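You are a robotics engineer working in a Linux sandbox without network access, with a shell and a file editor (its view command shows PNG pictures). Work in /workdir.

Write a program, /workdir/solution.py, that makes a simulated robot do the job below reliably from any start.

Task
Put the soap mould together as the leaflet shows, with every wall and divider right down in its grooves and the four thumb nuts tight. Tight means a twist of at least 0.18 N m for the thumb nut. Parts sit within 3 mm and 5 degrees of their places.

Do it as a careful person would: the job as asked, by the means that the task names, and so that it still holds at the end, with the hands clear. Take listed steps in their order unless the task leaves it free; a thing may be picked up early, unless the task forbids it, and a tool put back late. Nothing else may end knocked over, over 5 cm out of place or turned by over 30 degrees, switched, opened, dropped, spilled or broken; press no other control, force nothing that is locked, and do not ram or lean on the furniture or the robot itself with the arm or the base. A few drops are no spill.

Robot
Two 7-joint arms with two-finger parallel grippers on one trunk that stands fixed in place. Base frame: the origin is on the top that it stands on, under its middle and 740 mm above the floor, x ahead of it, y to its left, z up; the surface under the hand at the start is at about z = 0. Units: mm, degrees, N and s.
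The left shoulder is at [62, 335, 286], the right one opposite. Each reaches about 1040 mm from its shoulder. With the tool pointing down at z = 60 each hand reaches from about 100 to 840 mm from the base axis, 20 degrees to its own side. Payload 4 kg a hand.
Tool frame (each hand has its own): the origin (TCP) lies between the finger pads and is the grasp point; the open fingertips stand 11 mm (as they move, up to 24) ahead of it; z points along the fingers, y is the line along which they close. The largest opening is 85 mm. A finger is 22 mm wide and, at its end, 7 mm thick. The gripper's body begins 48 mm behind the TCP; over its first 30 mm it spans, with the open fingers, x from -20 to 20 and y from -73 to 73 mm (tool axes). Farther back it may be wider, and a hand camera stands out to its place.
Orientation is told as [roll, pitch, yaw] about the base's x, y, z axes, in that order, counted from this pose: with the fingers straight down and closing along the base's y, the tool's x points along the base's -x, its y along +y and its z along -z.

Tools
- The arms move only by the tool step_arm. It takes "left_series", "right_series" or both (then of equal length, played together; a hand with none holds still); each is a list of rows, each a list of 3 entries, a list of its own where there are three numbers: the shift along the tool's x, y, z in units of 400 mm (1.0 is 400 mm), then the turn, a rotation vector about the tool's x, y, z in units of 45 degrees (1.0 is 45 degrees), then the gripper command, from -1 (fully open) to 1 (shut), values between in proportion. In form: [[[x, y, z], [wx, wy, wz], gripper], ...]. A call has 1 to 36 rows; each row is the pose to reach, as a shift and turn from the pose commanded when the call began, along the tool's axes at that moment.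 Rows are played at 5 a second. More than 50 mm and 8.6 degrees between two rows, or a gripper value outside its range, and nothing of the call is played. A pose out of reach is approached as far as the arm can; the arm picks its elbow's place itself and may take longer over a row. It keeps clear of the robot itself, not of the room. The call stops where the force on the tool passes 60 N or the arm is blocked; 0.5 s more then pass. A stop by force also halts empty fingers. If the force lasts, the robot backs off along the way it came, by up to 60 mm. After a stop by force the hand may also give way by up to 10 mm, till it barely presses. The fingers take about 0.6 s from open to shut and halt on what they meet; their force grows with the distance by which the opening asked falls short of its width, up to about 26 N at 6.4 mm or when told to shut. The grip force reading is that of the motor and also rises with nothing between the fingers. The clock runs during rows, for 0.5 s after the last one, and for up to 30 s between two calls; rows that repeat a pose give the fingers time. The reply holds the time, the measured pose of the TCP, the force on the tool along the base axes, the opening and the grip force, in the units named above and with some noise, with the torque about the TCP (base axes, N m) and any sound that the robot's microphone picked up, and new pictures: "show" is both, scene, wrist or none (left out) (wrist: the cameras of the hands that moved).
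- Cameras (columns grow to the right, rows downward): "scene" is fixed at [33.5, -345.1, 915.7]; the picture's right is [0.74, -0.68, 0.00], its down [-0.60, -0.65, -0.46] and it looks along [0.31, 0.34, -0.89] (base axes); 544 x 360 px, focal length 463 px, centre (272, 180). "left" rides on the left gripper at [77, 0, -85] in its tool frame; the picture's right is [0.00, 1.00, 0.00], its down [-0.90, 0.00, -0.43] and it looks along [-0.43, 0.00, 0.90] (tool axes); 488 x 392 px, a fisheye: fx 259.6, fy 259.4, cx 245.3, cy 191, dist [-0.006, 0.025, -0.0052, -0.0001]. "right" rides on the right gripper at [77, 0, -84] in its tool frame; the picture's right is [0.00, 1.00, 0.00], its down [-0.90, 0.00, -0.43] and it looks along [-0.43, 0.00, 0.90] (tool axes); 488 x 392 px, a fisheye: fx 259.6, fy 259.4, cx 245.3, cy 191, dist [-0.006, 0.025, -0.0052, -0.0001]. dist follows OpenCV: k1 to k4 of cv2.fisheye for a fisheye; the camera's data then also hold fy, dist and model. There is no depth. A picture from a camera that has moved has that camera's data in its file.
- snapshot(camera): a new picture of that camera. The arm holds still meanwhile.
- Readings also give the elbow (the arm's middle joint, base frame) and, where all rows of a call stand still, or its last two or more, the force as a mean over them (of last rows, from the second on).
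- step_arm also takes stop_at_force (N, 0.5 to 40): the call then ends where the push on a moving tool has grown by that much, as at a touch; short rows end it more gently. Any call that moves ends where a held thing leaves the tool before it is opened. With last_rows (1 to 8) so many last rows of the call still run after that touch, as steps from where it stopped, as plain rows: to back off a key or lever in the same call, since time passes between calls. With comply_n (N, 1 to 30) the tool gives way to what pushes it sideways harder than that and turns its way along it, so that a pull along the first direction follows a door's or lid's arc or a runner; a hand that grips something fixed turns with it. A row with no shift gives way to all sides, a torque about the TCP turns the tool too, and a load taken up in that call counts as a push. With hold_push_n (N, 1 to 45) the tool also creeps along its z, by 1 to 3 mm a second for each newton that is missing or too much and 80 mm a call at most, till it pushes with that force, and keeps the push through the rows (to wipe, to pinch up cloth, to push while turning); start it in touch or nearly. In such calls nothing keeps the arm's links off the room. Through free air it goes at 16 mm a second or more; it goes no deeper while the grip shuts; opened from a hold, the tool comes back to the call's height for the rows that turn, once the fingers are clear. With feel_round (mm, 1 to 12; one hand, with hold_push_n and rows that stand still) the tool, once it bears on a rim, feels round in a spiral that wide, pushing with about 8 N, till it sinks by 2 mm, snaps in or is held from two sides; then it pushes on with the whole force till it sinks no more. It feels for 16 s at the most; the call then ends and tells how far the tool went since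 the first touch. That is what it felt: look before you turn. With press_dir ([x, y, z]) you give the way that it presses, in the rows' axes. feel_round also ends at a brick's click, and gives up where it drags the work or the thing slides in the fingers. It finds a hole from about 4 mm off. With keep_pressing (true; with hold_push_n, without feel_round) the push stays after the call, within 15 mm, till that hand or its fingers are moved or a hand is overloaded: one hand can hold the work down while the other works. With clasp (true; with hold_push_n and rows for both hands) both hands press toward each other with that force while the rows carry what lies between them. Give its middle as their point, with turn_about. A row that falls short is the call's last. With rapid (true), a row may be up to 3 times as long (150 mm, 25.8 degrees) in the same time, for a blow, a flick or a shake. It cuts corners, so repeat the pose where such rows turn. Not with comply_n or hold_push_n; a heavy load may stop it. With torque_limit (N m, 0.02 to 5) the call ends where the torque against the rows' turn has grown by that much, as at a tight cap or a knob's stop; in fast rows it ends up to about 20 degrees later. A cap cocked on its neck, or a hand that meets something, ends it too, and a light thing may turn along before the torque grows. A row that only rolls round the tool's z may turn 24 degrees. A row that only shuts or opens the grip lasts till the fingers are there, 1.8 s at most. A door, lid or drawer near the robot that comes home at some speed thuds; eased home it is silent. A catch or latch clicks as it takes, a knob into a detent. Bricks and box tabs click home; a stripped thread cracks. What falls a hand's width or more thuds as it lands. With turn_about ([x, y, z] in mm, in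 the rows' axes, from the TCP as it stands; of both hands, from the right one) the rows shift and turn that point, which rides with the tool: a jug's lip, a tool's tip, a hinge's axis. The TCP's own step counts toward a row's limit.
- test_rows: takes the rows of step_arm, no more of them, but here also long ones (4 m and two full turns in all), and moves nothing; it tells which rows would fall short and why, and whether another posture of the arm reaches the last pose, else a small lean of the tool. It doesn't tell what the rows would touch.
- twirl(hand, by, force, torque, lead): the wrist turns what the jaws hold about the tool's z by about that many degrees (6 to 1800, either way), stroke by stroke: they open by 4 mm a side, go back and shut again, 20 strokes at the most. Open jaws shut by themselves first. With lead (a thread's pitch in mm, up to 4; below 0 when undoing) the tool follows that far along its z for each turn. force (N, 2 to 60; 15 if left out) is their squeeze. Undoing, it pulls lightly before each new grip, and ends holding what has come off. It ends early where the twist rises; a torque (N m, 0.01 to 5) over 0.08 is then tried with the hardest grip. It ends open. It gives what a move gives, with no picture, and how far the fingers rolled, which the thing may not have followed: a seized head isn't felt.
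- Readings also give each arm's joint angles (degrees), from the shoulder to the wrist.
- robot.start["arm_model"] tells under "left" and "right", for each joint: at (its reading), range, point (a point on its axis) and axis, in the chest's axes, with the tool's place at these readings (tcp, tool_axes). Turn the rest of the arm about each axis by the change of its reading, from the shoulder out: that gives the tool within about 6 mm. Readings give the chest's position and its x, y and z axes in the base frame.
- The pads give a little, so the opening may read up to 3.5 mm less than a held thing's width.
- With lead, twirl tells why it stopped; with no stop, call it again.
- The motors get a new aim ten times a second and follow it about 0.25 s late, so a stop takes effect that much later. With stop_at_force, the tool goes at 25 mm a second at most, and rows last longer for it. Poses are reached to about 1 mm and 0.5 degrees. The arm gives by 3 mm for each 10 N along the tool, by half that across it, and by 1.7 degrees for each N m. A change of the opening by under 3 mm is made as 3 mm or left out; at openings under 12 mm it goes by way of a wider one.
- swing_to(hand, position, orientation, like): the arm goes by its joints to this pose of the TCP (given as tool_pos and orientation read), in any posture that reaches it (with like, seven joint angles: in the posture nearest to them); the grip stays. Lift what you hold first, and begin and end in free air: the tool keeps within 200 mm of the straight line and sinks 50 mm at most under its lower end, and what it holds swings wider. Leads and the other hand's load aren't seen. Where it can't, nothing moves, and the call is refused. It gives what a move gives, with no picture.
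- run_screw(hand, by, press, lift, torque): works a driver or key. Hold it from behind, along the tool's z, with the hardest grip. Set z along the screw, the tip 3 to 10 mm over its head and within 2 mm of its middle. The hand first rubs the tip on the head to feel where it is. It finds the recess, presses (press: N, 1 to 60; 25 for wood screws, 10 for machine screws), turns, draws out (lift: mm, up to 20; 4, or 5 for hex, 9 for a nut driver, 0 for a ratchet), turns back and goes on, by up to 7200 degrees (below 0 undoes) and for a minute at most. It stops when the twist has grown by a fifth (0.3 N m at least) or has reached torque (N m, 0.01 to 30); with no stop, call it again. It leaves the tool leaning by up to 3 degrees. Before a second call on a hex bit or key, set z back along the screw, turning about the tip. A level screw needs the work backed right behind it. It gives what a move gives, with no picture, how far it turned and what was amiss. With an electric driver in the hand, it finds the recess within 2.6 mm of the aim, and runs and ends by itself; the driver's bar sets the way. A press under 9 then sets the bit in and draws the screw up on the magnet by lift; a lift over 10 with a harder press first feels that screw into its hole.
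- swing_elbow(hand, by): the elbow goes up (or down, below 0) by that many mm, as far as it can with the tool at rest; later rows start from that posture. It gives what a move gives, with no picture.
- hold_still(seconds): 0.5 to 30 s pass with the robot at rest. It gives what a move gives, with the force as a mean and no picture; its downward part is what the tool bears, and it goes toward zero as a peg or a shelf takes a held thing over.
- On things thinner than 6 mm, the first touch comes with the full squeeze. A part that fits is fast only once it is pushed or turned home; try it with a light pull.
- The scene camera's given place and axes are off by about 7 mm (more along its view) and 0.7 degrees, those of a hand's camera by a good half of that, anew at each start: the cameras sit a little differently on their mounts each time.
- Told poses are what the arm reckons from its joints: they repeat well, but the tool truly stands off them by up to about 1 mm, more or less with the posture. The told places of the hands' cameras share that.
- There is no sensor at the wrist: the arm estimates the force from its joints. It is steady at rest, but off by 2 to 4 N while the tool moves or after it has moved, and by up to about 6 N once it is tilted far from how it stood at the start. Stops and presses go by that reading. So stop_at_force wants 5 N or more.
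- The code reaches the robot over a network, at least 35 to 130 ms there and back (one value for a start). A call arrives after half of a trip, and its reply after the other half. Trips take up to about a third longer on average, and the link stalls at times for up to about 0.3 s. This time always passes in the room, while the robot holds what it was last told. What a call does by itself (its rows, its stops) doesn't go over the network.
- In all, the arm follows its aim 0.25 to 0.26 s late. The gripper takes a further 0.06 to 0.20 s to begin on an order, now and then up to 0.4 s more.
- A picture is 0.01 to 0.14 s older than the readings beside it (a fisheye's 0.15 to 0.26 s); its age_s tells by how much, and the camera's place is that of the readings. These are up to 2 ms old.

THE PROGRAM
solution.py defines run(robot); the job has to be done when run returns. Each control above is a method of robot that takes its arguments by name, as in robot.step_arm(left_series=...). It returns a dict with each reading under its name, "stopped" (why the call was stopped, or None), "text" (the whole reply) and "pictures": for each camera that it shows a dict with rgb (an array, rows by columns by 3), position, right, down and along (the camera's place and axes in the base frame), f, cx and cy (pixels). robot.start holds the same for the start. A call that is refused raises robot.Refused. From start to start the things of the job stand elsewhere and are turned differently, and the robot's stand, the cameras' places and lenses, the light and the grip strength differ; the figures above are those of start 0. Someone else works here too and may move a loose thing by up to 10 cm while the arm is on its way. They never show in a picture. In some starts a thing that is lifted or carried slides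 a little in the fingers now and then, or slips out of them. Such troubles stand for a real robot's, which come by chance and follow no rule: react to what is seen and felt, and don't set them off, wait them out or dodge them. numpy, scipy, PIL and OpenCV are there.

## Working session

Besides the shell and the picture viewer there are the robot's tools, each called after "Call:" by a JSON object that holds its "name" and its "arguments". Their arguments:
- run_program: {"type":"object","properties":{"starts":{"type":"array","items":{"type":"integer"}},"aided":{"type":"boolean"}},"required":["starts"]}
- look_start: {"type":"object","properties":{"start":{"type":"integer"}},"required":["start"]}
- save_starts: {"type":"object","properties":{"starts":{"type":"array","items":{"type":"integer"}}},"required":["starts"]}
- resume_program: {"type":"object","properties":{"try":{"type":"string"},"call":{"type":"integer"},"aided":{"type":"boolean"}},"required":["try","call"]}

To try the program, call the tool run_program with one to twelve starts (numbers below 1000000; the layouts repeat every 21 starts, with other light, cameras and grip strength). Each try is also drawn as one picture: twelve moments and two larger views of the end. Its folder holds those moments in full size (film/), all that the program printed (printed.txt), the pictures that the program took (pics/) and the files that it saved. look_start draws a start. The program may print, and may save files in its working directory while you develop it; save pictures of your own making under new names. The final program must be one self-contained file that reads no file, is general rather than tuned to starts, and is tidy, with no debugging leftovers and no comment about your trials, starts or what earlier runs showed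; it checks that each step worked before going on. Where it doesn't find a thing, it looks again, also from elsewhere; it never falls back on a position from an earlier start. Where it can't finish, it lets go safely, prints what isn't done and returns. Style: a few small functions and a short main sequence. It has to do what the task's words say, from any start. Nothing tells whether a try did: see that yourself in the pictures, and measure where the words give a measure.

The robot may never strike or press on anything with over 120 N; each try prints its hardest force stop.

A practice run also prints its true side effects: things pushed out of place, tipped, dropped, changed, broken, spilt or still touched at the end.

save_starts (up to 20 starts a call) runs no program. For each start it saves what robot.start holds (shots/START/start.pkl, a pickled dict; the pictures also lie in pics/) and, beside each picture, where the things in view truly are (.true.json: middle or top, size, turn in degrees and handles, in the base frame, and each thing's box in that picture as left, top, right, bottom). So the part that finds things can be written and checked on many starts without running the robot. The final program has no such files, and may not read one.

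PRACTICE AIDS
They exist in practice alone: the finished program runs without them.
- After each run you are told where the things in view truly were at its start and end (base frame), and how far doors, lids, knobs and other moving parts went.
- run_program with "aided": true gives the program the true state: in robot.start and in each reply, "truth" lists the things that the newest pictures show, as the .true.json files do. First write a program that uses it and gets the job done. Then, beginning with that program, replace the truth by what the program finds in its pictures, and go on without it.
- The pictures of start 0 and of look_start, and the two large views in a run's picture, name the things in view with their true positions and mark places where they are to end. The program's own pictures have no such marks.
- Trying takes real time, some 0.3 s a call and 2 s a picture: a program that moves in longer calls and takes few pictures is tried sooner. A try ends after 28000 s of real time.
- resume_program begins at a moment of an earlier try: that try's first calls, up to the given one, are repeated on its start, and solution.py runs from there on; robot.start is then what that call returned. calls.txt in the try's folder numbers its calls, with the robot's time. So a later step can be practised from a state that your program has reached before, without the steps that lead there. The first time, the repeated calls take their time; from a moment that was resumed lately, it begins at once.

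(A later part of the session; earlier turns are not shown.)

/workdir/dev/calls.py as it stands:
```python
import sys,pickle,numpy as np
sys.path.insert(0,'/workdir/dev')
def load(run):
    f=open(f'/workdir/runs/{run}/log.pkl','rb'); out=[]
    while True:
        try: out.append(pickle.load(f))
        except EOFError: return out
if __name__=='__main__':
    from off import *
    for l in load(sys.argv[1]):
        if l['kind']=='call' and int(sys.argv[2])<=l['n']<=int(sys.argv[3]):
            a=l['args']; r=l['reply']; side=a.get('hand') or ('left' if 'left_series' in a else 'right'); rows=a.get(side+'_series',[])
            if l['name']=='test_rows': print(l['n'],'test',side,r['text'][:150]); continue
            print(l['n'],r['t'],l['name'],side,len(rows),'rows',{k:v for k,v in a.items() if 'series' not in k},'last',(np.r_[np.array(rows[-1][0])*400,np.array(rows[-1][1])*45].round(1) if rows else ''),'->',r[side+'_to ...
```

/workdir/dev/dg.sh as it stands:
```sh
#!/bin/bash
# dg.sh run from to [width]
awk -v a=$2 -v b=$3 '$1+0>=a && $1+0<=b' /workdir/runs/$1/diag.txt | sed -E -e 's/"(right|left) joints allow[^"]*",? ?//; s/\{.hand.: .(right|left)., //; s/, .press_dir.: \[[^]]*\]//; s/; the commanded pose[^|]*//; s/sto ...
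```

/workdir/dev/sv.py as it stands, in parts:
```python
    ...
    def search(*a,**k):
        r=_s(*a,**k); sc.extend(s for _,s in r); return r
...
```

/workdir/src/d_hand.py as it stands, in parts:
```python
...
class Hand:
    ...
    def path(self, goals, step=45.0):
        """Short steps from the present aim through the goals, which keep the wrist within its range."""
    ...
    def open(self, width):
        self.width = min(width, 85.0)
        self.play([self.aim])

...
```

```bash
cd /workdir && cat > /tmp/tw.py <<'E'
import sys,pickle,numpy as np
sys.path.insert(0,'/workdir/dev')
from calls import load
for run in sys.argv[1:]:
    prev={}
    print(run)
    for l in load(run):
        if l['kind']!='call' or l['name']=='test_rows': continue
        r=l['reply']; a=l['args']
        if l['name']=='twirl':
            s=a['hand']; p=prev
            print(l['n'],s[0],'by %.0f'%a['by'],'ori',p[s+'_orientation'],'->',r[s+'_orientation'],'j7 %.0f -> %.0f'%(p[s+'_joint angles'][6],r[s+'_joint angles'][6]),'dpos',(np.array(r[s+'_tool_pos'])-p[s+'_tool_pos']).round(1),'dt %.0f'%(r['t']-p['t']),[x for x in r['text'].split('\n') if x.startswith(('fingers','strokes'))], 'STOP'*bool(r['stopped']))
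        prev=r
E
python3 /tmp/tw.py 015_start13 015_start4 015_start34 015_start3
```

```text
015_start13
486 r by 600 ori [0.0, 0.0, -120.0] -> [-0.5, 0.7, -180.0] j7 -28 -> -46 dpos [-2.2 -1.5 -1.2] dt 48 ['fingers rolled: 600.0', 'strokes: 5'] 
487 r by 600 ori [-0.5, 0.7, -180.0] -> [-1.7, 0.3, 119.8] j7 -46 -> -98 dpos [-0.1 -0.1 -1.4] dt 47 ['fingers rolled: 600.0', 'strokes: 5'] 
488 r by 600 ori [-1.7, 0.3, 119.8] -> [-1.8, -1.2, 59.8] j7 -98 -> -147 dpos [-0.1  0.  -2.6] dt 47 ['fingers rolled: 600.0', 'strokes: 5'] 
512 r by 151 ori [-0.1, 0.0, 0.0] -> [-0.1, 0.1, 29.3] j7 -172 -> -150 dpos [-2.5 -1.1 -1.3] dt 24 ['fingers rolled: 151.0', 'strokes: 3'] 
513 r by 151 ori [-0.1, 0.1, 29.3] -> [0.1, 0.5, 58.3] j7 -150 -> -129 dpos [ 0.  -0.3  0. ] dt 24 ['fingers rolled: 151.0', 'strokes: 3'] 
514 r by 151 ori [0.1, 0.5, 58.3] -> [0.3, -0.3, 137.3] j7 -129 -> -66 dpos [-0.3  0.5 -1.4] dt 24 ['fingers rolled: 85.0', 'strokes: 3'] STOP
550 r by 600 ori [0.0, -0.1, -89.8] -> [0.0, -0.1, -150.5] j7 31 -> -33 dpos [-1.5 -0.1 -1. ] dt 46 ['fingers rolled: 600.0', 'strokes: 5'] 
551 r by 600 ori [0.0, -0.1, -150.5] -> [0.9, 0.0, 149.9] j7 -33 -> -90 dpos [ 0.2  0.  -2.1] dt 47 ['fingers rolled: 600.0', 'strokes: 5'] 
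552 r by 600 ori [0.9, 0.0, 149.9] -> [0.0, 0.9, 89.9] j7 -90 -> -145 dpos [-0.1  0.5 -1. ] dt 47 ['fingers rolled: 600.0', 'strokes: 4'] 
589 r by 600 ori [-0.1, 0.0, -120.2] -> [0.1, -0.1, 179.6] j7 16 -> -38 dpos [-0.8 -1.  -0.4] dt 46 ['fingers rolled: 600.0', 'strokes: 5'] 
590 r by 600 ori [0.1, -0.1, 179.6] -> [0.6, 0.2, 119.5] j7 -38 -> -90 dpos [ 0.   0.  -1.6] dt 47 ['fingers rolled: 600.0', 'strokes: 5'] 
591 r by 600 ori [0.6, 0.2, 119.5] -> [0.9, 0.5, 59.8] j7 -90 -> -142 dpos [ 0.6 -0.1 -2.2] dt 47 ['fingers rolled: 600.0', 'strokes: 5'] 
628 l by 600 ori [0.2, 0.1, 164.9] -> [0.5, -0.6, 104.6] j7 -1 -> 49 dpos [ 1.4  1.2 -0.1] dt 47 ['fingers rolled: 600.0', 'strokes: 5'] 
629 l by 600 ori [0.5, -0.6, 104.6] -> [1.2, 0.1, 44.2] j7 49 -> 99 dpos [-0.5 -1.6 -1.7] dt 47 ['fingers rolled: 600.0', 'strokes: 5'] 
630 l by 600 ori [1.2, 0.1, 44.2] -> [1.3, 0.9, -16.1] j7 99 -> 148 dpos [ 0.3 -0.4 -1.2] dt 46 ['fingers rolled: 600.0', 'strokes: 5'] 
642 l by 720 ori [0.0, -0.1, 164.7] -> [-0.4, 0.1, 60.3] j7 -2 -> 84 dpos [-0.3 -1.  -1. ] dt 46 ['fingers rolled: 460.0', 'strokes: 5'] STOP
643 l by 120 ori [-0.4, 0.1, 60.3] -> [-0.2, 0.2, 51.2] j7 84 -> 92 dpos [ 0.2  0.2 -0.1] dt 12 ['fingers rolled: 1.0', 'strokes: 2'] STOP
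655 l by 720 ori [0.0, -0.2, 134.5] -> [-0.1, 0.0, -4.7] j7 1 -> 121 dpos [ 0.   0.  -0.9] dt 38 ['fingers rolled: 332.0', 'strokes: 5'] STOP
656 l by 120 ori [-0.1, 0.0, -4.7] -> [-0.1, 0.0, -6.6] j7 121 -> 123 dpos [0.1 0.  0. ] dt 12 ['fingers rolled: 1.0', 'strokes: 2'] STOP
668 l by 720 ori [0.2, 0.1, 150.2] -> [-0.2, 0.0, 0.6] j7 7 -> 105 dpos [-0.4  0.4 -2. ] dt 40 ['fingers rolled: 321.0', 'strokes: 6'] STOP
669 l by 120 ori [-0.2, 0.0, 0.6] -> [-0.2, 0.0, 0.0] j7 105 -> 105 dpos [ 0.4 -0.1 -0.2] dt 11 ['fingers rolled: 1.0', 'strokes: 2'] STOP
681 l by 720 ori [0.2, 0.0, 119.6] -> [0.1, 0.2, 85.5] j7 -21 -> 6 dpos [ 0.1 -0.5 -0.9] dt 14 ['fingers rolled: 29.0', 'strokes: 2'] STOP
682 l by 120 ori [0.1, 0.2, 85.5] -> [0.0, 0.1, 84.2] j7 6 -> 8 dpos [-0.1  0.   0. ] dt 11 ['fingers rolled: 1.0', 'strokes: 2'] STOP
015_start4
743 r by 600 ori [0.2, -0.1, -90.3] -> [0.2, 0.4, -70.5] j7 50 -> 66 dpos [ 0.5  2.3 -1.1] dt 61 ['fingers rolled: 400.0', 'strokes: 7'] 
744 r by 600 ori [0.2, 0.4, -70.5] -> [0.5, 0.2, -129.0] j7 66 -> 9 dpos [-0.6  0.  -1.4] dt 69 ['fingers rolled: 600.0', 'strokes: 7'] 
745 r by 600 ori [0.5, 0.2, -129.0] -> [-0.2, -0.4, -50.9] j7 9 -> 68 dpos [ 1.   0.1 -1.5] dt 66 ['fingers rolled: 462.0', 'strokes: 6'] 
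757 r by 191 ori [0.1, 0.2, -90.4] -> [-0.2, -0.3, -160.8] j7 37 -> -25 dpos [-2.9  0.7 -0.1] dt 20 ['fingers rolled: 191.0', 'strokes: 3'] 
758 r by 191 ori [-0.2, -0.3, -160.8] -> [-0.3, 0.0, -49.9] j7 -25 -> 75 dpos [2.2 0.8 0.4] dt 28 ['fingers rolled: 191.0', 'strokes: 3'] 
759 r by 191 ori [-0.3, 0.0, -49.9] -> [-0.5, -0.3, -120.9] j7 75 -> 10 dpos [-1.2 -1.6  0.6] dt 20 ['fingers rolled: 191.0', 'strokes: 3'] 
795 r by 600 ori [-0.2, 0.0, -90.4] -> [-0.5, -0.2, -149.1] j7 58 -> 15 dpos [ 0.   1.2 -1.2] dt 57 ['fingers rolled: 600.0', 'strokes: 5'] 
796 r by 600 ori [-0.5, -0.2, -149.1] -> [-0.1, 0.6, -129.2] j7 15 -> 32 dpos [-0.9 -0.2 -2.5] dt 62 ['fingers rolled: 520.0', 'strokes: 6'] 
797 r by 600 ori [-0.1, 0.6, -129.2] -> [0.2, 0.3, -120.1] j7 32 -> 37 dpos [ 0.  -0.2 -0.8] dt 69 ['fingers rolled: 530.0', 'strokes: 7'] 
834 r by 600 ori [-0.1, 0.0, -120.2] -> [0.3, 0.5, 179.4] j7 50 -> -2 dpos [ 1.3  0.5 -0.9] dt 47 ['fingers rolled: 600.0', 'strokes: 5'] 
835 r by 600 ori [0.3, 0.5, 179.4] -> [0.1, 1.0, 119.6] j7 -2 -> -58 dpos [-0.3 -0.1 -2.4] dt 46 ['fingers rolled: 600.0', 'strokes: 5'] 
836 r by 600 ori [0.1, 1.0, 119.6] -> [-1.1, 0.9, 58.9] j7 -58 -> -116 dpos [-0.4  0.1 -1.5] dt 47 ['fingers rolled: 600.0', 'strokes: 5'] 
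015_start34
334 r by 600 ori [0.1, 0.2, -119.8] -> [-0.5, 0.0, -180.0] j7 40 -> -35 dpos [ 0.5  0.5 -0.8] dt 47 ['fingers rolled: 600.0', 'strokes: 5'] 
335 r by 600 ori [-0.5, 0.0, -180.0] -> [-1.1, -0.7, 120.3] j7 -35 -> -96 dpos [-0.3 -0.4 -0.8] dt 47 ['fingers rolled: 600.0', 'strokes: 5'] 
336 r by 600 ori [-1.1, -0.7, 120.3] -> [0.3, -1.4, 59.9] j7 -96 -> -146 dpos [-0.2 -0.1 -0.6] dt 48 ['fingers rolled: 600.0', 'strokes: 5'] 
357 r by 233 ori [0.0, 0.2, 0.0] -> [-0.1, 0.3, -178.8] j7 -172 -> -4 dpos [-4.1 -1.5 -4.9] dt 17 ['fingers rolled: 0.0', 'strokes: 0'] STOP
358 r by 233 ori [-0.1, 0.3, -178.8] -> [-0.1, 0.3, -178.8] j7 -4 -> -4 dpos [0. 0. 0.] dt 2 ['fingers rolled: 0.0', 'strokes: 0'] STOP
359 r by 233 ori [-0.1, 0.3, -178.8] -> [-0.1, 0.3, -178.8] j7 -4 -> -4 dpos [0. 0. 0.] dt 2 ['fingers rolled: 0.0', 'strokes: 0'] STOP
395 r by 600 ori [-0.1, -0.1, -101.2] -> [-0.3, -0.5, -160.8] j7 37 -> -37 dpos [ 0.8  0.1 -1.5] dt 47 ['fingers rolled: 600.0', 'strokes: 5'] 
396 r by 600 ori [-0.3, -0.5, -160.8] -> [-0.5, -1.2, 139.2] j7 -37 -> -96 dpos [ 0.8 -0.1 -1. ] dt 47 ['fingers rolled: 600.0', 'strokes: 5'] 
397 r by 600 ori [-0.5, -1.2, 139.2] -> [0.5, -1.3, 79.3] j7 -96 -> -151 dpos [-0.5  0.1 -0.3] dt 46 ['fingers rolled: 600.0', 'strokes: 4'] 
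015_start3
349 l by 600 ori [0.0, 0.1, 120.4] -> [-0.2, -0.2, 60.3] j7 -8 -> 36 dpos [-1.9  1.8 -2.4] dt 47 ['fingers rolled: 600.0', 'strokes: 5'] 
350 l by 600 ori [-0.2, -0.2, 60.3] -> [-0.5, -0.7, 0.4] j7 36 -> 79 dpos [-0.5 -0.1 -2.1] dt 47 ['fingers rolled: 600.0', 'strokes: 5'] 
351 l by 600 ori [-0.5, -0.7, 0.4] -> [-0.7, -0.9, -59.6] j7 79 -> 126 dpos [ 0.1  0.4 -2.3] dt 46 ['fingers rolled: 600.0', 'strokes: 5'] 
```

```bash
cd /workdir && for s in 13 1 4 5; do echo "== $s"; grep -E "take_stock|calibrate" runs/015_start$s/diag.txt | cut -c1-200; grep -E " put |mould \[" runs/015_start$s/diag.txt | awk '/ put /{printf "\n%s %s:", $1,$4; n=0; next} {n++; if(n<=3){match($0,/TRUE d=\[[^]]*\]/); printf " %s", substr($0,RSTART+7,RLENGTH-7)}}' | tail -9; echo; done
```

```text
== 13
   0    0.0  take_stock
  24   41.5    calibrate right
  32   60.7    -> calibrate [411.3 140.5  27.    0.1   0. ] TRUE d=[-1.3 -0.5  0. ] dyaw -0 tilt 0
  32   60.7    calibrate left
  41   80.2    -> calibrate [410.3 139.9  27.    0.1   0. ] TRUE d=[-0.3  0.1  0. ] dyaw -0 tilt 0
  41   80.2  -> take_stock board [852. 304.   9.] [386.   88.    4.5  90.    0. ] mounts [-2.5  0.5 -5.9  0.  -0.3 -0.1] [-1.9  3.8  1.6 -0.4 -0.4 -0.3] rss 171 cpu 46.3
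297 right: [-1.3 -0.6 -0. ] [-1.5 -0.6 -0. ] [-1.3 -0.8 -0. ]
332 right: [-1.  -1.1 -0. ] [-1.  -1.1 -0. ] [-3.7 -0.5 -0. ]
366 right: [-0.7 -0.7 -0. ] [-0.9 -0.9 -0. ] [-0.7 -0.9 -0. ]
392 right: [-0.6 -1.4 -0. ] [-0.2 -1.5 -0. ] [-0.7 -0.9 -0. ]
417 right: [-1.2 -0.7 -0. ] [-0.8 -0.8 -0. ] [-1.  -0.8 -0. ]
465 right: [-0.8 -1.4 -0. ] [-0.8 -1.5 -0. ] [-0.8 -1.5 -0. ]
531 right: [-1.7 -1.  -0. ] [-1.9 -1.  -0. ] [-1.3 -1.  -0. ]
569 right: [-0.7 -1.  -0. ] [-0.6 -1.2 -0. ] [-0.6 -0.3 -0. ]
609 left: [-0.1  0.5 -0. ] [ 0.3  0.9 -0. ] [ 0.1  0.3 -0. ]
== 1
   0    0.0  take_stock
  24   46.2    calibrate right
  32   65.0    -> calibrate [409.9 140.8  27.   -0.2   0. ] TRUE d=[ 0.1 -0.8  0. ] dyaw 0 tilt 0
  32   65.0    calibrate left
  41   82.7    -> calibrate [410.1 139.5  27.    0.1   0. ] TRUE d=[-0.1  0.5 -0. ] dyaw -0 tilt 0
  41   82.7  -> take_stock board [856. 300.   9.] [380.   90.    4.5  90.    0. ] mounts [-1.5  1.4  1.4  0.3 -0.4 -0.1] [-0.8 -0.8 -2.1  0.2 -0.5 -0.1] rss 171 cpu 41.2
210 right: [-0.3 -0.8 -0. ] [-0.2 -0.8 -0. ] [ 0.2 -0.9 -0. ]
249 right: [ 0.3 -1.1 -0. ] [ 0.5 -0.8 -0. ] [-0.1 -1.  -0. ]
288 right: [-0.1 -1.4 -0. ] [ 0.3 -1.5 -0. ] [-0.6 -1.4 -0. ]
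349 right: [-0.1 -1.7 -0. ] [ 0.  -1.4 -0. ] [-1.2 -1.5 -0. ]
388 right: [ 0.3 -1.6 -0. ] [-0.1 -1.4 -0. ] [ 0.1 -1.4 -0. ]
415 right: [-0.  -1.3 -0. ] [-0.2 -1.1 -0. ] [-2.4 -1.5 -0. ]
448 right: [-0.4 -0.4 -0. ] [-0.  -0.7 -0. ] [-0.1 -0.9 -0. ]
473 right: [ 0.2 -0.2 -0. ] [ 0.4  0.2 -0. ] [ 0.2  0.  -0. ]
499 right: [-0.6 -0.5 -0. ] [-0.3 -0.3 -0. ] [-0.6 -1.  -0. ]
== 4
   0    0.0  take_stock
  24   45.8    calibrate right
  32   66.2    -> calibrate [309.9 138.6  27.   -0.2   0. ] TRUE d=[ 0.1  1.4 -0. ] dyaw 0 tilt 0
  32   66.2    calibrate left
  41   84.4    -> calibrate [310.6 139.7  27.    0.    0. ] TRUE d=[-0.6  0.3 -0. ] dyaw -0 tilt 0
  41   84.4  -> take_stock board [852.4 299.8   9. ] [280.9  96.8   4.5  89.6   0. ] mounts [ 1.4  2.1 -3.1  0.4  0.   0.2] [ 3.  -1.7 -2.5 -0.   0.4 -0.4] rss 171 cpu 43.0
427 right: [ 0.2  1.3 -0. ] [ 0.5  1.1 -0. ] [ 0.3  1.  -0. ]
461 left: [-0.3  0.2 -0. ] [-0.2  0.  -0. ] [-0.   0.2 -0. ]
546 left: [-0.4  0.2 -0. ] [ 0.3  0.3 -0. ] [ 0.2 -0.1 -0. ]
637 left: [-0.4  0.4 -0. ] [-0.6 -0.  -0. ] [-0.5  0.  -0. ]
667 left: [-0.4  0.1 -0. ] [-0.3 -0.  -0. ] [-0.3 -0.  -0. ]
694 right: [ 0.1  1.7 -0. ] [ 0.4  1.9 -0. ] [ 0.2  1.5 -0. ]
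723 right: [-0.1  1.6 -0. ] [-0.3  1.8 -0. ] [-0.2  1.4 -0. ]
776 right: [-0.7  1.7 -0. ] [-0.8  2.  -0. ] [-0.7  1.9 -0. ]
814 right: [ 0.3  0.3 -0. ] [ 0.3  0.3 -0. ] [ 0.5  0.4 -0. ]
== 5
   0    0.0  take_stock
  24   41.9    calibrate right
  32   61.3    -> calibrate [411.7 140.5  27.   -0.    0. ] TRUE d=[-1.7 -0.5 -0. ] dyaw 0 tilt 0
  32   61.3    calibrate left
  41   80.5    -> calibrate [409.6 139.1  27.   -0.1   0. ] TRUE d=[0.4 0.9 0. ] dyaw 0 tilt 0
  41   80.5  -> take_stock board [301.7 858.8   9. ] [383.2  98.    4.5   0.6   0. ] mounts [ 0.3  0.   2.7 -0.1  0.   0.2] [ 2.3  3.8  1.1 -0.3 -0.1  0.1] rss 171 cpu 43.1
130 left: [0.6 0.4 0. ] [0.3 0.7 0. ] [0.4 0.6 0. ]
157 left: [0.3 1.4 0. ] [ 0.4  1.2 -0. ] [ 0.3  1.3 -0. ]
184 left: [ 0.4  0.9 -0. ] [ 0.6  1.1 -0. ] [ 0.4  1.3 -0. ]
224 left: [ 0.6  0.8 -0. ] [ 0.6  1.  -0. ] [ 0.5  1.  -0. ]
251 right: [-0.7  0.1 -0. ] [-0.8  0.2 -0. ] [-0.9  0.3 -0. ]
277 right: [-0.8  0.5 -0. ] [-0.9  0.4 -0. ] [-1.   0.2 -0. ]
303 right: [-0.8  0.  -0. ] [-0.7 -0.1 -0. ] [-0.8 -0.  -0. ]
327 right: [-1.   0.6 -0. ] [-1.3  0.7 -0. ] [-1.   0.4 -0. ]
361 right: [-0.5 -0.6 -0. ] [-0.7 -0.2 -0. ] [-0.6 -1.  -0. ]
```

```bash
cd /workdir && dev/dg.sh 015_start13 375 470 230
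```

```text
 376 642.0 misfit
 380 646.1 mould [378, 380] q 0.79 moved [-0.2 0. -0. ] T[-0.7 -0.9 -0. ] dyaw -0 tilt 0
 380 646.1 -> refine short divider [378, 380] q 0.93 moved [ 0.1 0.1 1.3 0. -0.5 -0.3] T[-0.7 0.1 -1.3] dyaw 0 tilt 0
 380 646.1 -> misfit [ 0.1 0.1 1.3 0. -0.5 -0.3]
 380 646.1 install clamp bar 2 setbacks 0
 380 646.1 pick clamp bar [ 361.8 -310.9 25. -179.9 0. ] 
 381 646.1 -> choose_pick right grip [ 0. 0. 18.2 0. 0. 0. ] roll 19 tilt 0
 385 653.5 -> refine clamp bar [383, 385] q 0.90 moved [ 0.7 0.9 -0. -0. 0. -0. ] T[-1.1 -0.2 0. ] dyaw -0 tilt 0
 385 653.5 -> relocate [ 361.1 -311.8 25. -179.9 0. ] T[-1.1 -0.2 0. ] dyaw -0 tilt 0
 386 653.5 -> choose_pick right grip [ 0. 0. 18.2 0. 0. 0. ] roll 19 tilt 0
 389 660.3 -> grasp width 24.0 off [ 0. 0. -0. 0. -0.1 0. ]
 392 662.9 put right [ 0. -104. 50. 180. 0.] roll 61
 394 666.3 mould [394] q 0.92 moved [-0.1 0.5 -0.1] T[-0.6 -1.4 -0. ] dyaw -0 tilt 0
 394 666.3 -> refine clamp bar [394] q 0.76 moved [ 0. 0.6 -0.2 0. -0. -0.1] T[-3.8 -0.2 -0.2] dyaw -0 tilt 0
 396 668.5 mould [396] q 0.88 moved [-0.4 0.1 -0.1] T[-0.2 -1.5 -0. ] dyaw 0 tilt 0
 396 668.5 -> refine clamp bar [396] q 0.73 moved [ 0. 0.1 -0.2 -0. -0. 0.1] T[-3.3 -0.1 -0.3] dyaw -0 tilt 0
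 398 673.2 right {'stop_at_force': 7} pos [409.7, 38.9, 121.2] F [-0.3, -1.6, -0.3] w 24.0 | r13 TOUCH
 399 678.5 right {'hold_push_n': 8, 'feel_round': 3} pos [411.2, 37.2, 95.4] F [0.3, -2.6, 0.1] w 24.0 | r3 it sank and bears again, or is held from two sides| ['the right tool went since the first touch: [0.9, -1.6, -25.9]']
 399 678.5 -> work_in 0.2
 399 678.5 let go at [ 1. -104.9 50.2 -180. 0.3] F [0.3, -2.6, 0.1] w 24.0
 401 680.7 misfit
 405 686.2 mould [403, 405] q 0.65 moved [ 0.5 -0.6 0.1] T[-0.7 -0.9 -0. ] dyaw -0 tilt 0
 405 686.2 -> refine clamp bar [403, 405] q 0.68 moved [-1.3 -0.1 -1.7 -0. -1.5 -0.1] T[-2.1 -0.1 1.7] dyaw 0 tilt 0
 405 686.2 -> misfit [-1.3 -0.1 -1.7 -0. -1.5 -0.1]
 405 686.2 install clamp bar 1 setbacks 0
 405 686.2 pick clamp bar [ 360.9 -256.9 25. -0. 0. ] 
 406 686.2 -> choose_pick right grip [ 0. 0. 18.2 0. 0. 0. ] roll 29 tilt 0
 410 693.1 -> refine clamp bar [408, 410] q 0.91 moved [-0.3 0.6 0. -0. -0. 0. ] T[-1.3 -0.5 -0. ] dyaw -0 tilt 0
 410 693.1 -> relocate [ 361.3 -257.5 25. -180. 0. ] T[-1.3 -0.5 -0. ] dyaw -0 tilt 0
 411 693.1 -> choose_pick right grip [ 0. 0. 18.2 0. 0. 0. ] roll 29 tilt 0
 414 699.5 -> grasp width 24.0 off [-0.4 0. 0.1 0. 0. 0. ]
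 417 702.0 put right [ 0. 104. 50. 180. 0.] roll 74
 419 706.4 mould [419] q 0.90 moved [ 0.4 -0.2 -0.1] T[-1.2 -0.7 -0. ] dyaw 0 tilt 0
 419 706.4 -> refine clamp bar [419] q 0.80 moved [-0. 0.7 -0. 0. -0. 0. ] T[-3.9 0.5 0.1] dyaw -0 tilt 0
 421 708.7 mould [421] q 0.84 moved [-0.4 0.1 0.1] T[-0.8 -0.8 -0. ] dyaw -0 tilt 0
 421 708.7 -> refine clamp bar [421] q 0.79 moved [ 0. -0.1 0. -0. -0. -0.1] T[-3.9 -0.8 0.1] dyaw 0 tilt 0
 423 716.4 right {'stop_at_force': 7} pos [410.2, 245.3, 95.0] F [-0.6, -1.2, 0.1] w 24.0 | r27 TOUCH
 423 716.4 -> work_in -0.1
 423 716.4 let go at [ -0.1 103.9 49.9 179.9 0. ] F [-0.6, -1.2, 0.1] w 24.0
 425 718.6 misfit
 429 723.0 mould [427, 429] q 0.69 moved [ 0.2 -0. -0. ] T[-1. -0.8 -0. ] dyaw -0 tilt 0
 429 723.0 -> refine clamp bar [427, 429] q 0.85 moved [ 0.4 -0.7 0.1 -0. -0.1 0. ] T[-1.6 -0.5 -0.1] dyaw -0 tilt 0
 429 723.0 -> misfit [ 0.4 -0.7 0.1 -0. -0.1 0. ]
 429 723.0 start_nut 4
 429 723.0 install thumb nut 4 setbacks 0
 429 723.0 pick thumb nut [256.6 50.5 17.9 33.8 1.5] fallen
 430 723.0 -> choose_pick right grip [ 0. 0. 17.7 0. 0. 0. ] roll 73 tilt 2
 434 730.1 -> refine thumb nut [432, 434] q 0.86 moved [ 0.2 0.2 0.3 -0.6 0. -0.8] T[-1.4 -0.2 -1.2] dyaw 0 tilt 0
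 434 730.1 -> relocate [ 256.1 50.3 17. -177. 0. ] T[-1.1 -0.3 -0. ] dyaw 0 tilt 0
 435 730.1 -> choose_pick right grip [ 0. 0. 17.7 0. 0. 0. ] roll 75 tilt 0
 438 737.0 -> grasp width 28.0 off [ 0.2 0. 0.1 0. -0.1 0. ]
 439 738.2 right {} pos [256.0, 50.7, 48.9] F [-0.3, -0.1, -1.6] w 0.0 | r2 the held thing left the tool
 439 738.2 MISHAP in pick a thumb nut slipped out of the fingers
 440 739.6 start_nut 4
 440 739.6 install thumb nut 4 setbacks 1
 440 739.6 look_around thumb nut [ 255.8 50.7 31.3 -176.9 0.1]
 448 749.6 -> search thumb nut [442, 444] [256.3 50.6 18.3 86. 12.5] 0.76 cpu 3.2
 448 749.6 pick thumb nut [256.3 50.6 18.3 86. 12.5] fallen
 449 749.6 -> choose_pick right grip [ 0. 0. 17.7 0. 0. 0. ] roll 88 tilt 12
 453 758.4 -> refine thumb nut [451, 453] q 0.91 moved [-1.1 0.8 -0.6 -0. 11. 3.8] T[-1. -0.5 -0.5] dyaw 0 tilt 0
 453 758.4 -> relocate [256.8 49.5 17. 164.7 0. ] T[-0.8 -0.5 -0. ] dyaw 0 tilt 0
 454 758.4 -> choose_pick right grip [ 0. 0. 17.7 0. 0. 0. ] roll 93 tilt 0
 458 764.5 -> refine thumb nut [456, 458] q 0.85 moved [ -0.4 -0. 1.3 -0.2 -1.1 -11.4] T[-1.2 -0.4 -1.3] dyaw 0 tilt 0
 458 764.5 -> relocate [256.8 49.6 17. 153.2 0. ] T[-0.8 -0.6 -0. ] dyaw 0 tilt 0
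 459 764.5 -> choose_pick right grip [ 0. 0. 17.7 0. 0. 0. ] roll 89 tilt 0
 462 771.7 -> grasp width 27.6 off [ 0.2 0. -0. 0. 0.1 0. ]
 465 774.1 put right [ -94. -104. 70. 165. 0.] roll 85
 467 776.1 mould [467] q 0.90 moved [-0.3 0.6 0.1] T[-0.8 -1.4 -0. ] dyaw -0 tilt 0
 467 776.1 -> refine thumb nut [467] q 0.61 moved [ 0. 0.6 4. -1.5 1.6 -0. ] T[-3.3 1.1 -3.2] dyaw 0 tilt 1
 469 778.3 mould [469] q 0.84 moved [0. 0. 0.] T[-0.8 -1.5 -0. ] dyaw -0 tilt 0
 469 778.3 -> refine thumb nut [469] q 0.65 moved [-0. 0.1 0. 0.2 0.1 -0. ] T[-3.4 0.3 -3.5] dyaw 0 tilt 2
```

```bash
cd /workdir && cat > /tmp/held.py <<'E'
import re,sys,glob
for f in sys.argv[1:]:
    print('==',f)
    input_=False
    for l in open(f'/workdir/runs/{f}/diag.txt'):
        if '-> relocate' in l: pk=re.search(r'TRUE d=(\[[^]]*\])',l); pk=pk and pk[1]; pp=re.search(r'relocate (\[[^]]*\])',l)[1]
        if ' put ' in l and 'MISHAP' not in l: input_=True; head=l.split('put ')[1].strip(); out=[]
        elif input_ and ('mould [' in l or '-> refine' in l):
            m=re.search(r'TRUE d=(\[[^]]*\])',l); out.append(('M' if 'mould [' in l else 'P')+(m[1] if m else '?'))
            if 'refine' in l: name=l.split('refine ')[1].split('[')[0]
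            if len(out)==4: print(re.sub(' +',' ','%s pick %s %s | put %s %s'%(name,pp,pk,head,' '.join(out[2:])))); input_=False
E
python3 /tmp/held.py 015_start13 015_start5 | cut -c1-200
```

```text
== 015_start13
long wall pick [380.4 316.4 34. -0. 0. ] [-0.4 -0.4 -0. ] | put left [-71. 0. 19. -90. 0.] roll 50 M[-0.5 -0.1 -0. ] P[-0.5 0.3 -0.8]
long wall pick [380.7 370.3 34. 0. 0. ] [-0.7 -0.3 0. ] | put left [71. 0. 19. 90. 0.] roll -120 M[-0. 0.5 -0. ] P[ 0.6 -0.6 -1.1]
end wall pick [ 301.7 -149.8 34. 179.9 0. ] [ 0.3 -0.2 0. ] | put left [ 0. 104. 19. 180. 0.] roll -20 M[-0.6 0.2 0. ] P[-1.5 -0.1 -0.9]
end wall pick [ 457.8 -150.2 34. 0. 0. ] [0.2 0.2 0. ] | put left [ 0. -104. 19. 0. 0.] roll -45 M[-0.1 -0.2 -0. ] P[-0.4 -0.1 -0.8]
long divider pick [379.4 425.5 30. 179.8 0. ] [-0.4 -0.5 0. ] | put left [ 0. 0. 21. 90. 0.] roll 56 M[-0.4 0.2 -0. ] P[ 0. -0. 0.9]
short divider pick [ 350.7 480.4 30. -179.9 0. ] [-0.7 -0.4 -0. ] | put left [ 0. 50. 21. 180. 0.] roll -28 M[-0.5 0.3 -0. ] P[0.2 0.5 0.6]
short divider pick [ 307.7 -205. 30. -179.9 0. ] [-1.7 -0. -0. ] | put right [ 0. -50. 21. 180. 0.] roll 65 M[-1.3 -0.5 -0. ] P[-4.1 -0.2 0.7]
short divider pick [413.9 91.4 51.5 179.6 1.8] [-1.9 -0.4 -1.5] | put right [ 0. -50. 21. 180. 0.] roll 63 M[-1.4 -0.7 -0. ] P[-4.8 0.6 -1.3]
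short divider pick [ 415.5 90.2 53.6 -179.9 1. ] [-3.5 -0.2 -0.6] | put right [ 0. 0. 21. 180. 0.] roll 67 M[-1.5 -0.6 -0. ] P[-6.2 0.7 -0.5]
short divider pick [ 406.8 141.8 70.2 -179.8 2.5] [-2.8 -0.8 1.8] | put right [ 0. 0. 21. 180. 0.] roll 68 M[-1. -1.1 -0. ] P[-5.8 0.1 2.5]
short divider pick [ 455.4 -204.7 30. 179.9 0. ] [-1.4 -0.3 -0. ] | put right [ 0. -50. 21. 180. 0.] roll 65 M[-0.9 -0.9 -0. ] P[-3.8 -0.6 0.4]
clamp bar pick [ 361.1 -311.8 25. -179.9 0. ] [-1.1 -0.2 0. ] | put right [ 0. -104. 50. 180. 0.] roll 61 M[-0.2 -1.5 -0. ] P[-3.3 -0.1 -0.3]
clamp bar pick [ 361.3 -257.5 25. -180. 0. ] [-1.3 -0.5 -0. ] | put right [ 0. 104. 50. 180. 0.] roll 74 M[-0.8 -0.8 -0. ] P[-3.9 -0.8 0.1]
thumb nut pick [256.8 49.6 17. 153.2 0. ] [-0.8 -0.6 -0. ] | put right [ -94. -104. 70. 165. 0.] roll 85 M[-0.8 -1.5 -0. ] P[-3.4 0.3 -3.5]
thumb nut pick [239.5 230.7 17. 10.5 0. ] [-1.5 -0.7 -0. ] | put right [-94. 104. 70. 0. 0.] roll -99 M[-1.9 -1. -0. ] P[-1.2 -1.2 -0.4]
thumb nut pick [256.3 180.3 17. -80.1 0. ] [-1.3 -0.3 -0. ] | put right [ 94. -104. 70. -120. 0.] roll -5 M[-0.6 -1.2 -0. ] P[-2.1 -1.8 -2.6]
thumb nut pick [255.1 115.3 17. 91.4 0. ] [-0.1 -0.3 -0. ] | put left [ 94. 104. 70. 150. 0.] roll 14 M[ 0.3 0.9 -0. ] P[-0.4 0.1 -1.1]
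== 015_start5
long wall pick [379.8 315.6 34. -0.2 0. ] [0.2 0.4 0. ] | put left [-71. 0. 19. -90. 0.] roll 50 M[ 0.4 0.7 -0. ] P[ 1. 0.5 -1.3]
long wall pick [380.1 369.6 34. -0.1 0. ] [-0.1 0.4 -0. ] | put left [71. 0. 19. 90. 0.] roll -120 M[ 0.9 -0. 0. ] P[0.7 0.1 0.5]
end wall pick [ 457.4 -150.9 34. -0.1 0. ] [0.6 0.9 0. ] | put left [ 0. -104. 19. 0. 0.] roll -46 M[0.1 0.2 0. ] P[0.7 0.9 0.5]
end wall pick [410. 35.5 46. -0.2 0. ] [-0. 0.5 -0. ] | put left [ 0. -104. 19. 0. 0.] roll -46 M[0.3 0.7 0. ] P[-0. 0.4 -0.1]
end wall pick [ 301.1 -150.3 34. 179.8 0. ] [0.9 0.3 0. ] | put left [ 0. 104. 19. 180. 0.] roll -20 M[ 0.4 1.2 -0. ] P[0.3 0.4 0.6]
long divider pick [380.2 424.5 30. 179.8 0. ] [-0.2 0.5 -0. ] | put left [ 0. 0. 21. 90. 0.] roll 56 M[ 0.6 1.1 -0. ] P[ 0.3 0.6 -0.1]
short divider pick [350.7 479.5 30. 179.9 0. ] [-0.7 0.5 -0. ] | put left [ 0. 50. 21. 180. 0.] roll -28 M[ 0.6 1. -0. ] P[0.4 0.3 1. ]
short divider pick [ 307.3 -205. 30. 180. 0. ] [-1.3 -0. 0. ] | put right [ 0. -50. 21. 180. 0.] roll 65 M[-0.8 0.2 -0. ] P[-2.7 0.7 -2.2]
short divider pick [ 455.1 -205. 30. 180. 0. ] [-1.1 0. -0. ] | put right [ 0. 0. 21. 180. 0.] roll 68 M[-0.9 0.4 -0. ] P[-3.2 0.5 0.4]
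clamp bar pick [ 361.4 -312.1 25. -179.9 0. ] [-1.4 0.1 -0. ] | put right [ 0. -104. 50. 180. 0.] roll 61 M[-0.7 -0.1 -0. ] P[-3.2 -0.2 -0.1]
clamp bar pick [ 361.3 -258.1 25. -180. 0. ] [-1.3 0.1 -0. ] | put right [ 0. 104. 50. 180. 0.] roll 73 M[-1.3 0.7 -0. ] P[-4.3 0.2 0.2]
thumb nut pick [234.9 39. 18.6 171.7 1.6] [-0.9 -0. -1.6] | put right [ -94. -104. 70. 165. 0.] roll 85 M[-0.7 -0.2 -0. ] P[-2.9 1.5 -3.6]
```

```bash
cd /workdir && cat > /tmp/h2.py <<'E'
import sys,pickle,numpy as np
sys.path.insert(0,'/workdir/dev')
from calls import load
L=load(sys.argv[1]); calls={l['n']:l for l in L if l['kind']=='call'}
for l in L:
    if l['kind']=='view' and int(sys.argv[2])<=l['n']<=int(sys.argv[3]):
        r=calls[l['n']]['reply']; s=l['side']
        print(l['n'],s,r[s+'_tool_pos'],r[s+'_orientation'],np.round(r[s+'_joint angles']),[(t['centre'],t.get('yaw'),t.get('tilt')) for t in l['truth'] if t['name']==sys.argv[4]])
E
python3 /tmp/h2.py 015_start13 380 430 "clamp bar"; python3 dev/calls.py 015_start13 386 424 | cut -c1-220
```

```text
380 right [411.2, 91.9, 133.8] [0.0, 0.2, 179.9] [ 30.  48. -40.  78.  32.  65. -73.] [([360.0, -258.0, 25.0], -90.0, 0), ([360.0, -312.0, 25.0], -90.0, 0)]
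383 right [362.5, -356.1, 139.3] [0.0, 0.0, -180.0] [-44.  22. -49. 125.  24.  43. -22.] [([360.0, -258.0, 25.0], -90.0, 0), ([360.0, -312.0, 25.0], -90.0, 0)]
385 right [361.8, -310.6, 103.1] [0.0, 0.0, -180.0] [-29.  26. -42. 128.  30.  36. -36.] [([360.0, -258.0, 25.0], -90.0, 0), ([360.0, -312.0, 25.0], -90.0, 0)]
394 right [409.2, 37.0, 174.8] [-0.1, 0.1, -179.6] [ 22.  40. -42.  85.  28.  66. -69.] [([360.0, -258.0, 25.0], -90.0, 0), ([408.0, 37.0, 156.0], -90.0, 0)]
396 right [410.9, 38.1, 146.6] [0.1, -0.1, -180.0] [ 22.  43. -42.  86.  31.  63. -71.] [([360.0, -258.0, 25.0], -90.0, 0), ([410.0, 38.0, 128.0], -90.0, 0)]
403 right [410.2, -7.4, 179.9] [-0.3, -0.2, -180.0] [ 16.  37. -44.  91.  27.  64. -66.] [([360.0, -258.0, 25.0], -90.0, 0), ([410.0, 37.0, 77.0], -90.0, 0)]
405 right [410.0, 38.2, 155.1] [0.3, -0.1, 180.0] [ 23.  42. -40.  86.  29.  64. -70.] [([360.0, -258.0, 25.0], -90.0, 0), ([410.0, 37.0, 77.0], -90.0, 0)]
408 right [361.0, -301.6, 140.2] [0.2, 0.1, -180.0] [-32.  21. -48. 125.  24.  42. -31.] [([360.0, -258.0, 25.0], -90.0, 0), ([410.0, 37.0, 77.0], -90.0, 0)]
410 right [361.0, -256.7, 103.5] [0.0, 0.0, 180.0] [-18.  26. -41. 127.  30.  36. -45.] [([360.0, -258.0, 25.0], -90.0, 0), ([410.0, 37.0, 77.0], -90.0, 0)]
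419 right [409.7, 244.8, 176.2] [0.0, 0.0, 180.0] [ 50.  62. -36.  34.  32.  89. -69.] [([409.0, 245.0, 158.0], -90.0, 0), ([410.0, 37.0, 77.0], -90.0, 0)]
421 right [410.2, 245.5, 146.2] [0.0, 0.0, 180.0] [ 49.  63. -36.  38.  32.  85. -70.] [([409.0, 245.0, 128.0], -90.0, 0), ([410.0, 37.0, 77.0], -90.0, 0)]
427 right [410.5, 200.2, 179.5] [0.0, 0.0, -179.6] [ 44.  55. -35.  49.  28.  82. -70.] [([409.0, 245.0, 77.0], -90.0, 0), ([410.0, 37.0, 77.0], -90.0, 0)]
429 right [410.5, 245.9, 155.2] [0.0, 0.0, -179.6] [ 50.  63. -36.  36.  31.  86. -69.] [([409.0, 245.0, 77.0], -90.0, 0), ([410.0, 37.0, 77.0], -90.0, 0)]
386 test right every row is in reach
387 655.7 step_arm right 2 rows {} last [-0.7  1.   5.  -0.   0.  -0. ] -> [360.9, -312.3, 97.5] [0.0, -0.1, -179.9] w 36.0 F [-0.7, -0.8, 0.8] ["right joints allow a turn about the tool's z of: [250.0, -260.0]"]
388 659.1 step_arm right 14 rows {'stop_at_force': 9} last [ 0.1 -0.1 54.8  0.   0.   0. ] -> [361.2, -312.0, 43.2] [0.0, -0.1, -179.9] w 36.0 F [-0.6, -1.0, -1.0] ["right joints allow a turn about the tool's z of: [250.
389 660.3 step_arm right 1 rows {} last [ 0.  0.  0. -0.  0. -0.] -> [361.1, -312.1, 43.2] [0.0, -0.1, -180.0] w 24.0 F [-0.5, -0.9, -0.7] ["right joints allow a turn about the tool's z of: [250.0, -260.0]"]
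390 661.5 step_arm right 3 rows {} last [ -0.  -0. -23.  -0.   0.   0.] -> [361.2, -311.6, 66.2] [0.0, -0.1, -180.0] w 24.0 F [-0.4, -1.2, -1.6] ["right joints allow a turn about the tool's z of: [250.0, -260.0]"]
391 662.9 step_arm right 4 rows {} last [  -0.1   -0.  -108.8   -0.     0.    -0. ] -> [361.2, -312.1, 175.6] [0.0, -0.1, -180.0] w 24.0 F [0.2, -0.9, -1.2] ["right joints allow a turn about the tool's z of: [170.0, -270
392 test right every row is in reach
393 665.5 step_arm right 9 rows {} last [  49.9 -348.8    0.1   -0.    -0.    -0.1] -> [409.2, 37.4, 174.7] [-0.1, 0.1, -179.6] w 24.0 F [0.0, -0.9, -1.5] ["right joints allow a turn about the tool's z of: [180.0, -270.0
394 666.3 step_arm right 1 rows {'show': 'wrist'} last [ 0. -0. -0. -0. -0.  0.] -> [409.2, 37.0, 174.8] [-0.1, 0.1, -179.6] w 24.0 F [0.0, -0.9, -1.5] ["right joints allow a turn about the tool's z of: [180.0, -270.0]"]
395 667.7 step_arm right 2 rows {} last [ 1.1 -0.9 28.7 -0.1 -0.1  0.1] -> [410.8, 38.1, 146.2] [0.1, -0.1, 180.0] w 24.0 F [0.2, 0.3, -1.2] ["right joints allow a turn about the tool's z of: [180.0, -270.0]"]
396 668.5 step_arm right 1 rows {'show': 'wrist'} last [-0.  0.  0.  0.  0.  0.] -> [410.9, 38.1, 146.6] [0.1, -0.1, -180.0] w 24.0 F [0.2, 0.3, -1.2] ["right joints allow a turn about the tool's z of: [180.0, -270.0]"]
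397 669.9 step_arm right 2 rows {} last [-0.6 -0.1  5.1  0.1 -0.   0.1] -> [409.7, 38.6, 140.9] [0.1, -0.1, -180.0] w 24.0 F [1.2, -1.4, -0.7] ["right joints allow a turn about the tool's z of: [180.0, -270.0]"]
398 673.2 step_arm right 26 rows {'stop_at_force': 7} last [ 0.2  0.1 51.9  0.  -0.   0. ] -> [409.7, 38.9, 121.2] [0.1, -0.1, 180.0] w 24.0 F [-0.3, -1.6, -0.3] ["right joints allow a turn about the tool's z of: [180.0,
399 678.5 step_arm right 3 rows {'hold_push_n': 8, 'feel_round': 3, 'press_dir': [0.0017453283658983088, -0.0017453257076118663, 0.9999969538288952]} last [ 0.  0.  0. -0.  0.  0.] -> [411.2, 37.2, 95.4] [-0.3, -0.1, -18
400 679.7 step_arm right 1 rows {} last [ 0.  0.  0.  0. -0. -0.] -> [411.2, 37.2, 95.3] [-0.3, -0.2, -180.0] w 36.0 F [0.5, -2.3, -0.2] ["right joints allow a turn about the tool's z of: [180.0, -270.0]"]
401 680.7 step_arm right 2 rows {} last [ -0.1  -0.2 -45.   -0.    0.    0. ] -> [411.5, 37.2, 140.2] [-0.3, -0.1, -180.0] w 36.0 F [-0.5, -0.8, -0.7] ["right joints allow a turn about the tool's z of: [180.0, -270.0]"]
402 682.4 step_arm right 2 rows {} last [ -1.1  43.8 -40.1  -0.3   0.    0. ] -> [410.3, -5.9, 180.3] [-0.3, -0.1, -180.0] w 36.0 F [0.9, -0.2, -0.6] ["right joints allow a turn about the tool's z of: [190.0, -270.0]"]
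403 684.0 step_arm right 1 rows {'show': 'wrist'} last [ 0.  0.  0.  0. -0. -0.] -> [410.2, -7.4, 179.9] [-0.3, -0.2, -180.0] w 36.0 F [0.3, -0.3, -1.0] ["right joints allow a turn about the tool's z of: [190.0, -270.0]"
404 685.4 step_arm right 4 rows {} last [  0.1 -45.1  25.1  -0.2   0.    0. ] -> [409.9, 38.2, 154.8] [0.3, -0.1, 180.0] w 36.0 F [-1.4, -1.4, -0.4] ["right joints allow a turn about the tool's z of: [180.0, -270.0]"]
405 686.2 step_arm right 1 rows {'show': 'wrist'} last [ 0. -0.  0. -0. -0. -0.] -> [410.0, 38.2, 155.1] [0.3, -0.1, 180.0] w 36.0 F [-1.4, -1.5, -0.6] ["right joints allow a turn about the tool's z of: [180.0, -270.0]"]
406 test right every row is in reach
407 690.3 step_arm right 10 rows {} last [-49.1 340.1  16.1   0.2   0.1  -0. ] -> [360.6, -301.8, 140.0] [0.1, 0.0, 180.0] w 36.0 F [-0.1, -2.0, -1.1] ["right joints allow a turn about the tool's z of: [260.0, -270.0]"]
408 691.0 step_arm right 1 rows {'show': 'wrist'} last [-0. -0.  0.  0.  0. -0.] -> [361.0, -301.6, 140.2] [0.2, 0.1, -180.0] w 36.0 F [-0.2, -2.0, -1.1] ["right joints allow a turn about the tool's z of: [260.0, -270.0]
409 692.3 step_arm right 3 rows {} last [  0.  -44.9  36.8   0.1  -0.    0. ] -> [361.1, -256.4, 103.4] [0.0, 0.0, -180.0] w 36.0 F [0.0, -1.5, -1.0] ["right joints allow a turn about the tool's z of: [240.0, -270.0]"]
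410 693.1 step_arm right 1 rows {'show': 'wrist'} last [ 0.  0.  0.  0.  0. -0.] -> [361.0, -256.7, 103.5] [0.0, 0.0, 180.0] w 36.0 F [-0.1, -1.5, -1.1] ["right joints allow a turn about the tool's z of: [240.0, -270.0]"
411 test right every row is in reach
412 695.1 step_arm right 2 rows {} last [ 0.3  0.8  5.1  0.  -0.  -0. ] -> [360.7, -257.8, 97.8] [0.0, 0.0, 179.9] w 36.0 F [0.2, -1.3, -0.7] ["right joints allow a turn about the tool's z of: [240.0, -270.0]"]
413 698.5 step_arm right 14 rows {'stop_at_force': 9} last [ 0.2 -0.1 54.9 -0.   0.  -0. ] -> [361.2, -257.2, 43.3] [0.0, 0.0, 179.9] w 36.0 F [0.7, -1.3, -0.6] ["right joints allow a turn about the tool's z of: [230.0, 
414 699.5 step_arm right 1 rows {} last [0. 0. 0. 0. 0. 0.] -> [360.9, -257.2, 43.1] [0.0, 0.0, 180.0] w 24.0 F [0.2, -1.7, -0.1] ["right joints allow a turn about the tool's z of: [230.0, -270.0]"]
415 700.6 step_arm right 3 rows {} last [  0.  -0. -23.   0.   0.  -0.] -> [361.1, -257.7, 66.3] [0.0, 0.0, 180.0] w 24.0 F [-0.1, -1.6, -2.0] ["right joints allow a turn about the tool's z of: [240.0, -270.0]"]
416 702.0 step_arm right 4 rows {} last [   0.     0.  -108.8    0.     0.     0. ] -> [361.7, -257.8, 174.7] [0.0, 0.0, 179.9] w 24.0 F [0.8, -0.2, -1.8] ["right joints allow a turn about the tool's z of: [160.0, -270.0
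417 test right every row is in reach
418 705.6 step_arm right 14 rows {} last [  48.6 -502.5   -0.1    0.    -0.    -0.1] -> [409.7, 245.0, 175.9] [0.0, 0.0, 180.0] w 24.0 F [-0.1, -1.0, -1.6] ["right joints allow a turn about the tool's z of: [110.0, -250.
419 706.4 step_arm right 1 rows {'show': 'wrist'} last [ 0. -0.  0.  0.  0.  0.] -> [409.7, 244.8, 176.2] [0.0, 0.0, 180.0] w 24.0 F [-0.1, -0.9, -1.4] ["right joints allow a turn about the tool's z of: [110.0, -250.0]"]
420 707.9 step_arm right 2 rows {} last [ 0.8 -0.5 29.7  0.   0.   0.1] -> [410.2, 245.7, 145.5] [0.0, 0.0, 180.0] w 24.0 F [-0.3, -1.8, -0.3] ["right joints allow a turn about the tool's z of: [110.0, -250.0]"]
421 708.7 step_arm right 1 rows {'show': 'wrist'} last [ 0. -0.  0.  0.  0.  0.] -> [410.2, 245.5, 146.2] [0.0, 0.0, 180.0] w 24.0 F [-0.5, -1.8, -0.4] ["right joints allow a turn about the tool's z of: [110.0, -250.0]"]
422 710.1 step_arm right 2 rows {} last [-0.2  0.1  4.9  0.   0.  -0.1] -> [410.1, 245.8, 141.4] [0.0, 0.0, 179.9] w 24.0 F [-0.5, -1.8, 0.1] ["right joints allow a turn about the tool's z of: [110.0, -250.0]"]
423 716.4 step_arm right 27 rows {'stop_at_force': 7} last [ 0.1  0.1 52.1  0.   0.  -0.1] -> [410.2, 245.3, 95.0] [0.0, 0.0, 180.0] w 24.0 F [-0.6, -1.2, 0.1] ["right joints allow a turn about the tool's z of: [110.0, -
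424 717.6 step_arm right 1 rows {} last [0. 0. 0. 0. 0. 0.] -> [410.2, 245.3, 94.9] [0.0, 0.0, 180.0] w 36.0 F [-0.3, -1.2, -0.5] ["right joints allow a turn about the tool's z of: [110.0, -250.0]"]
```

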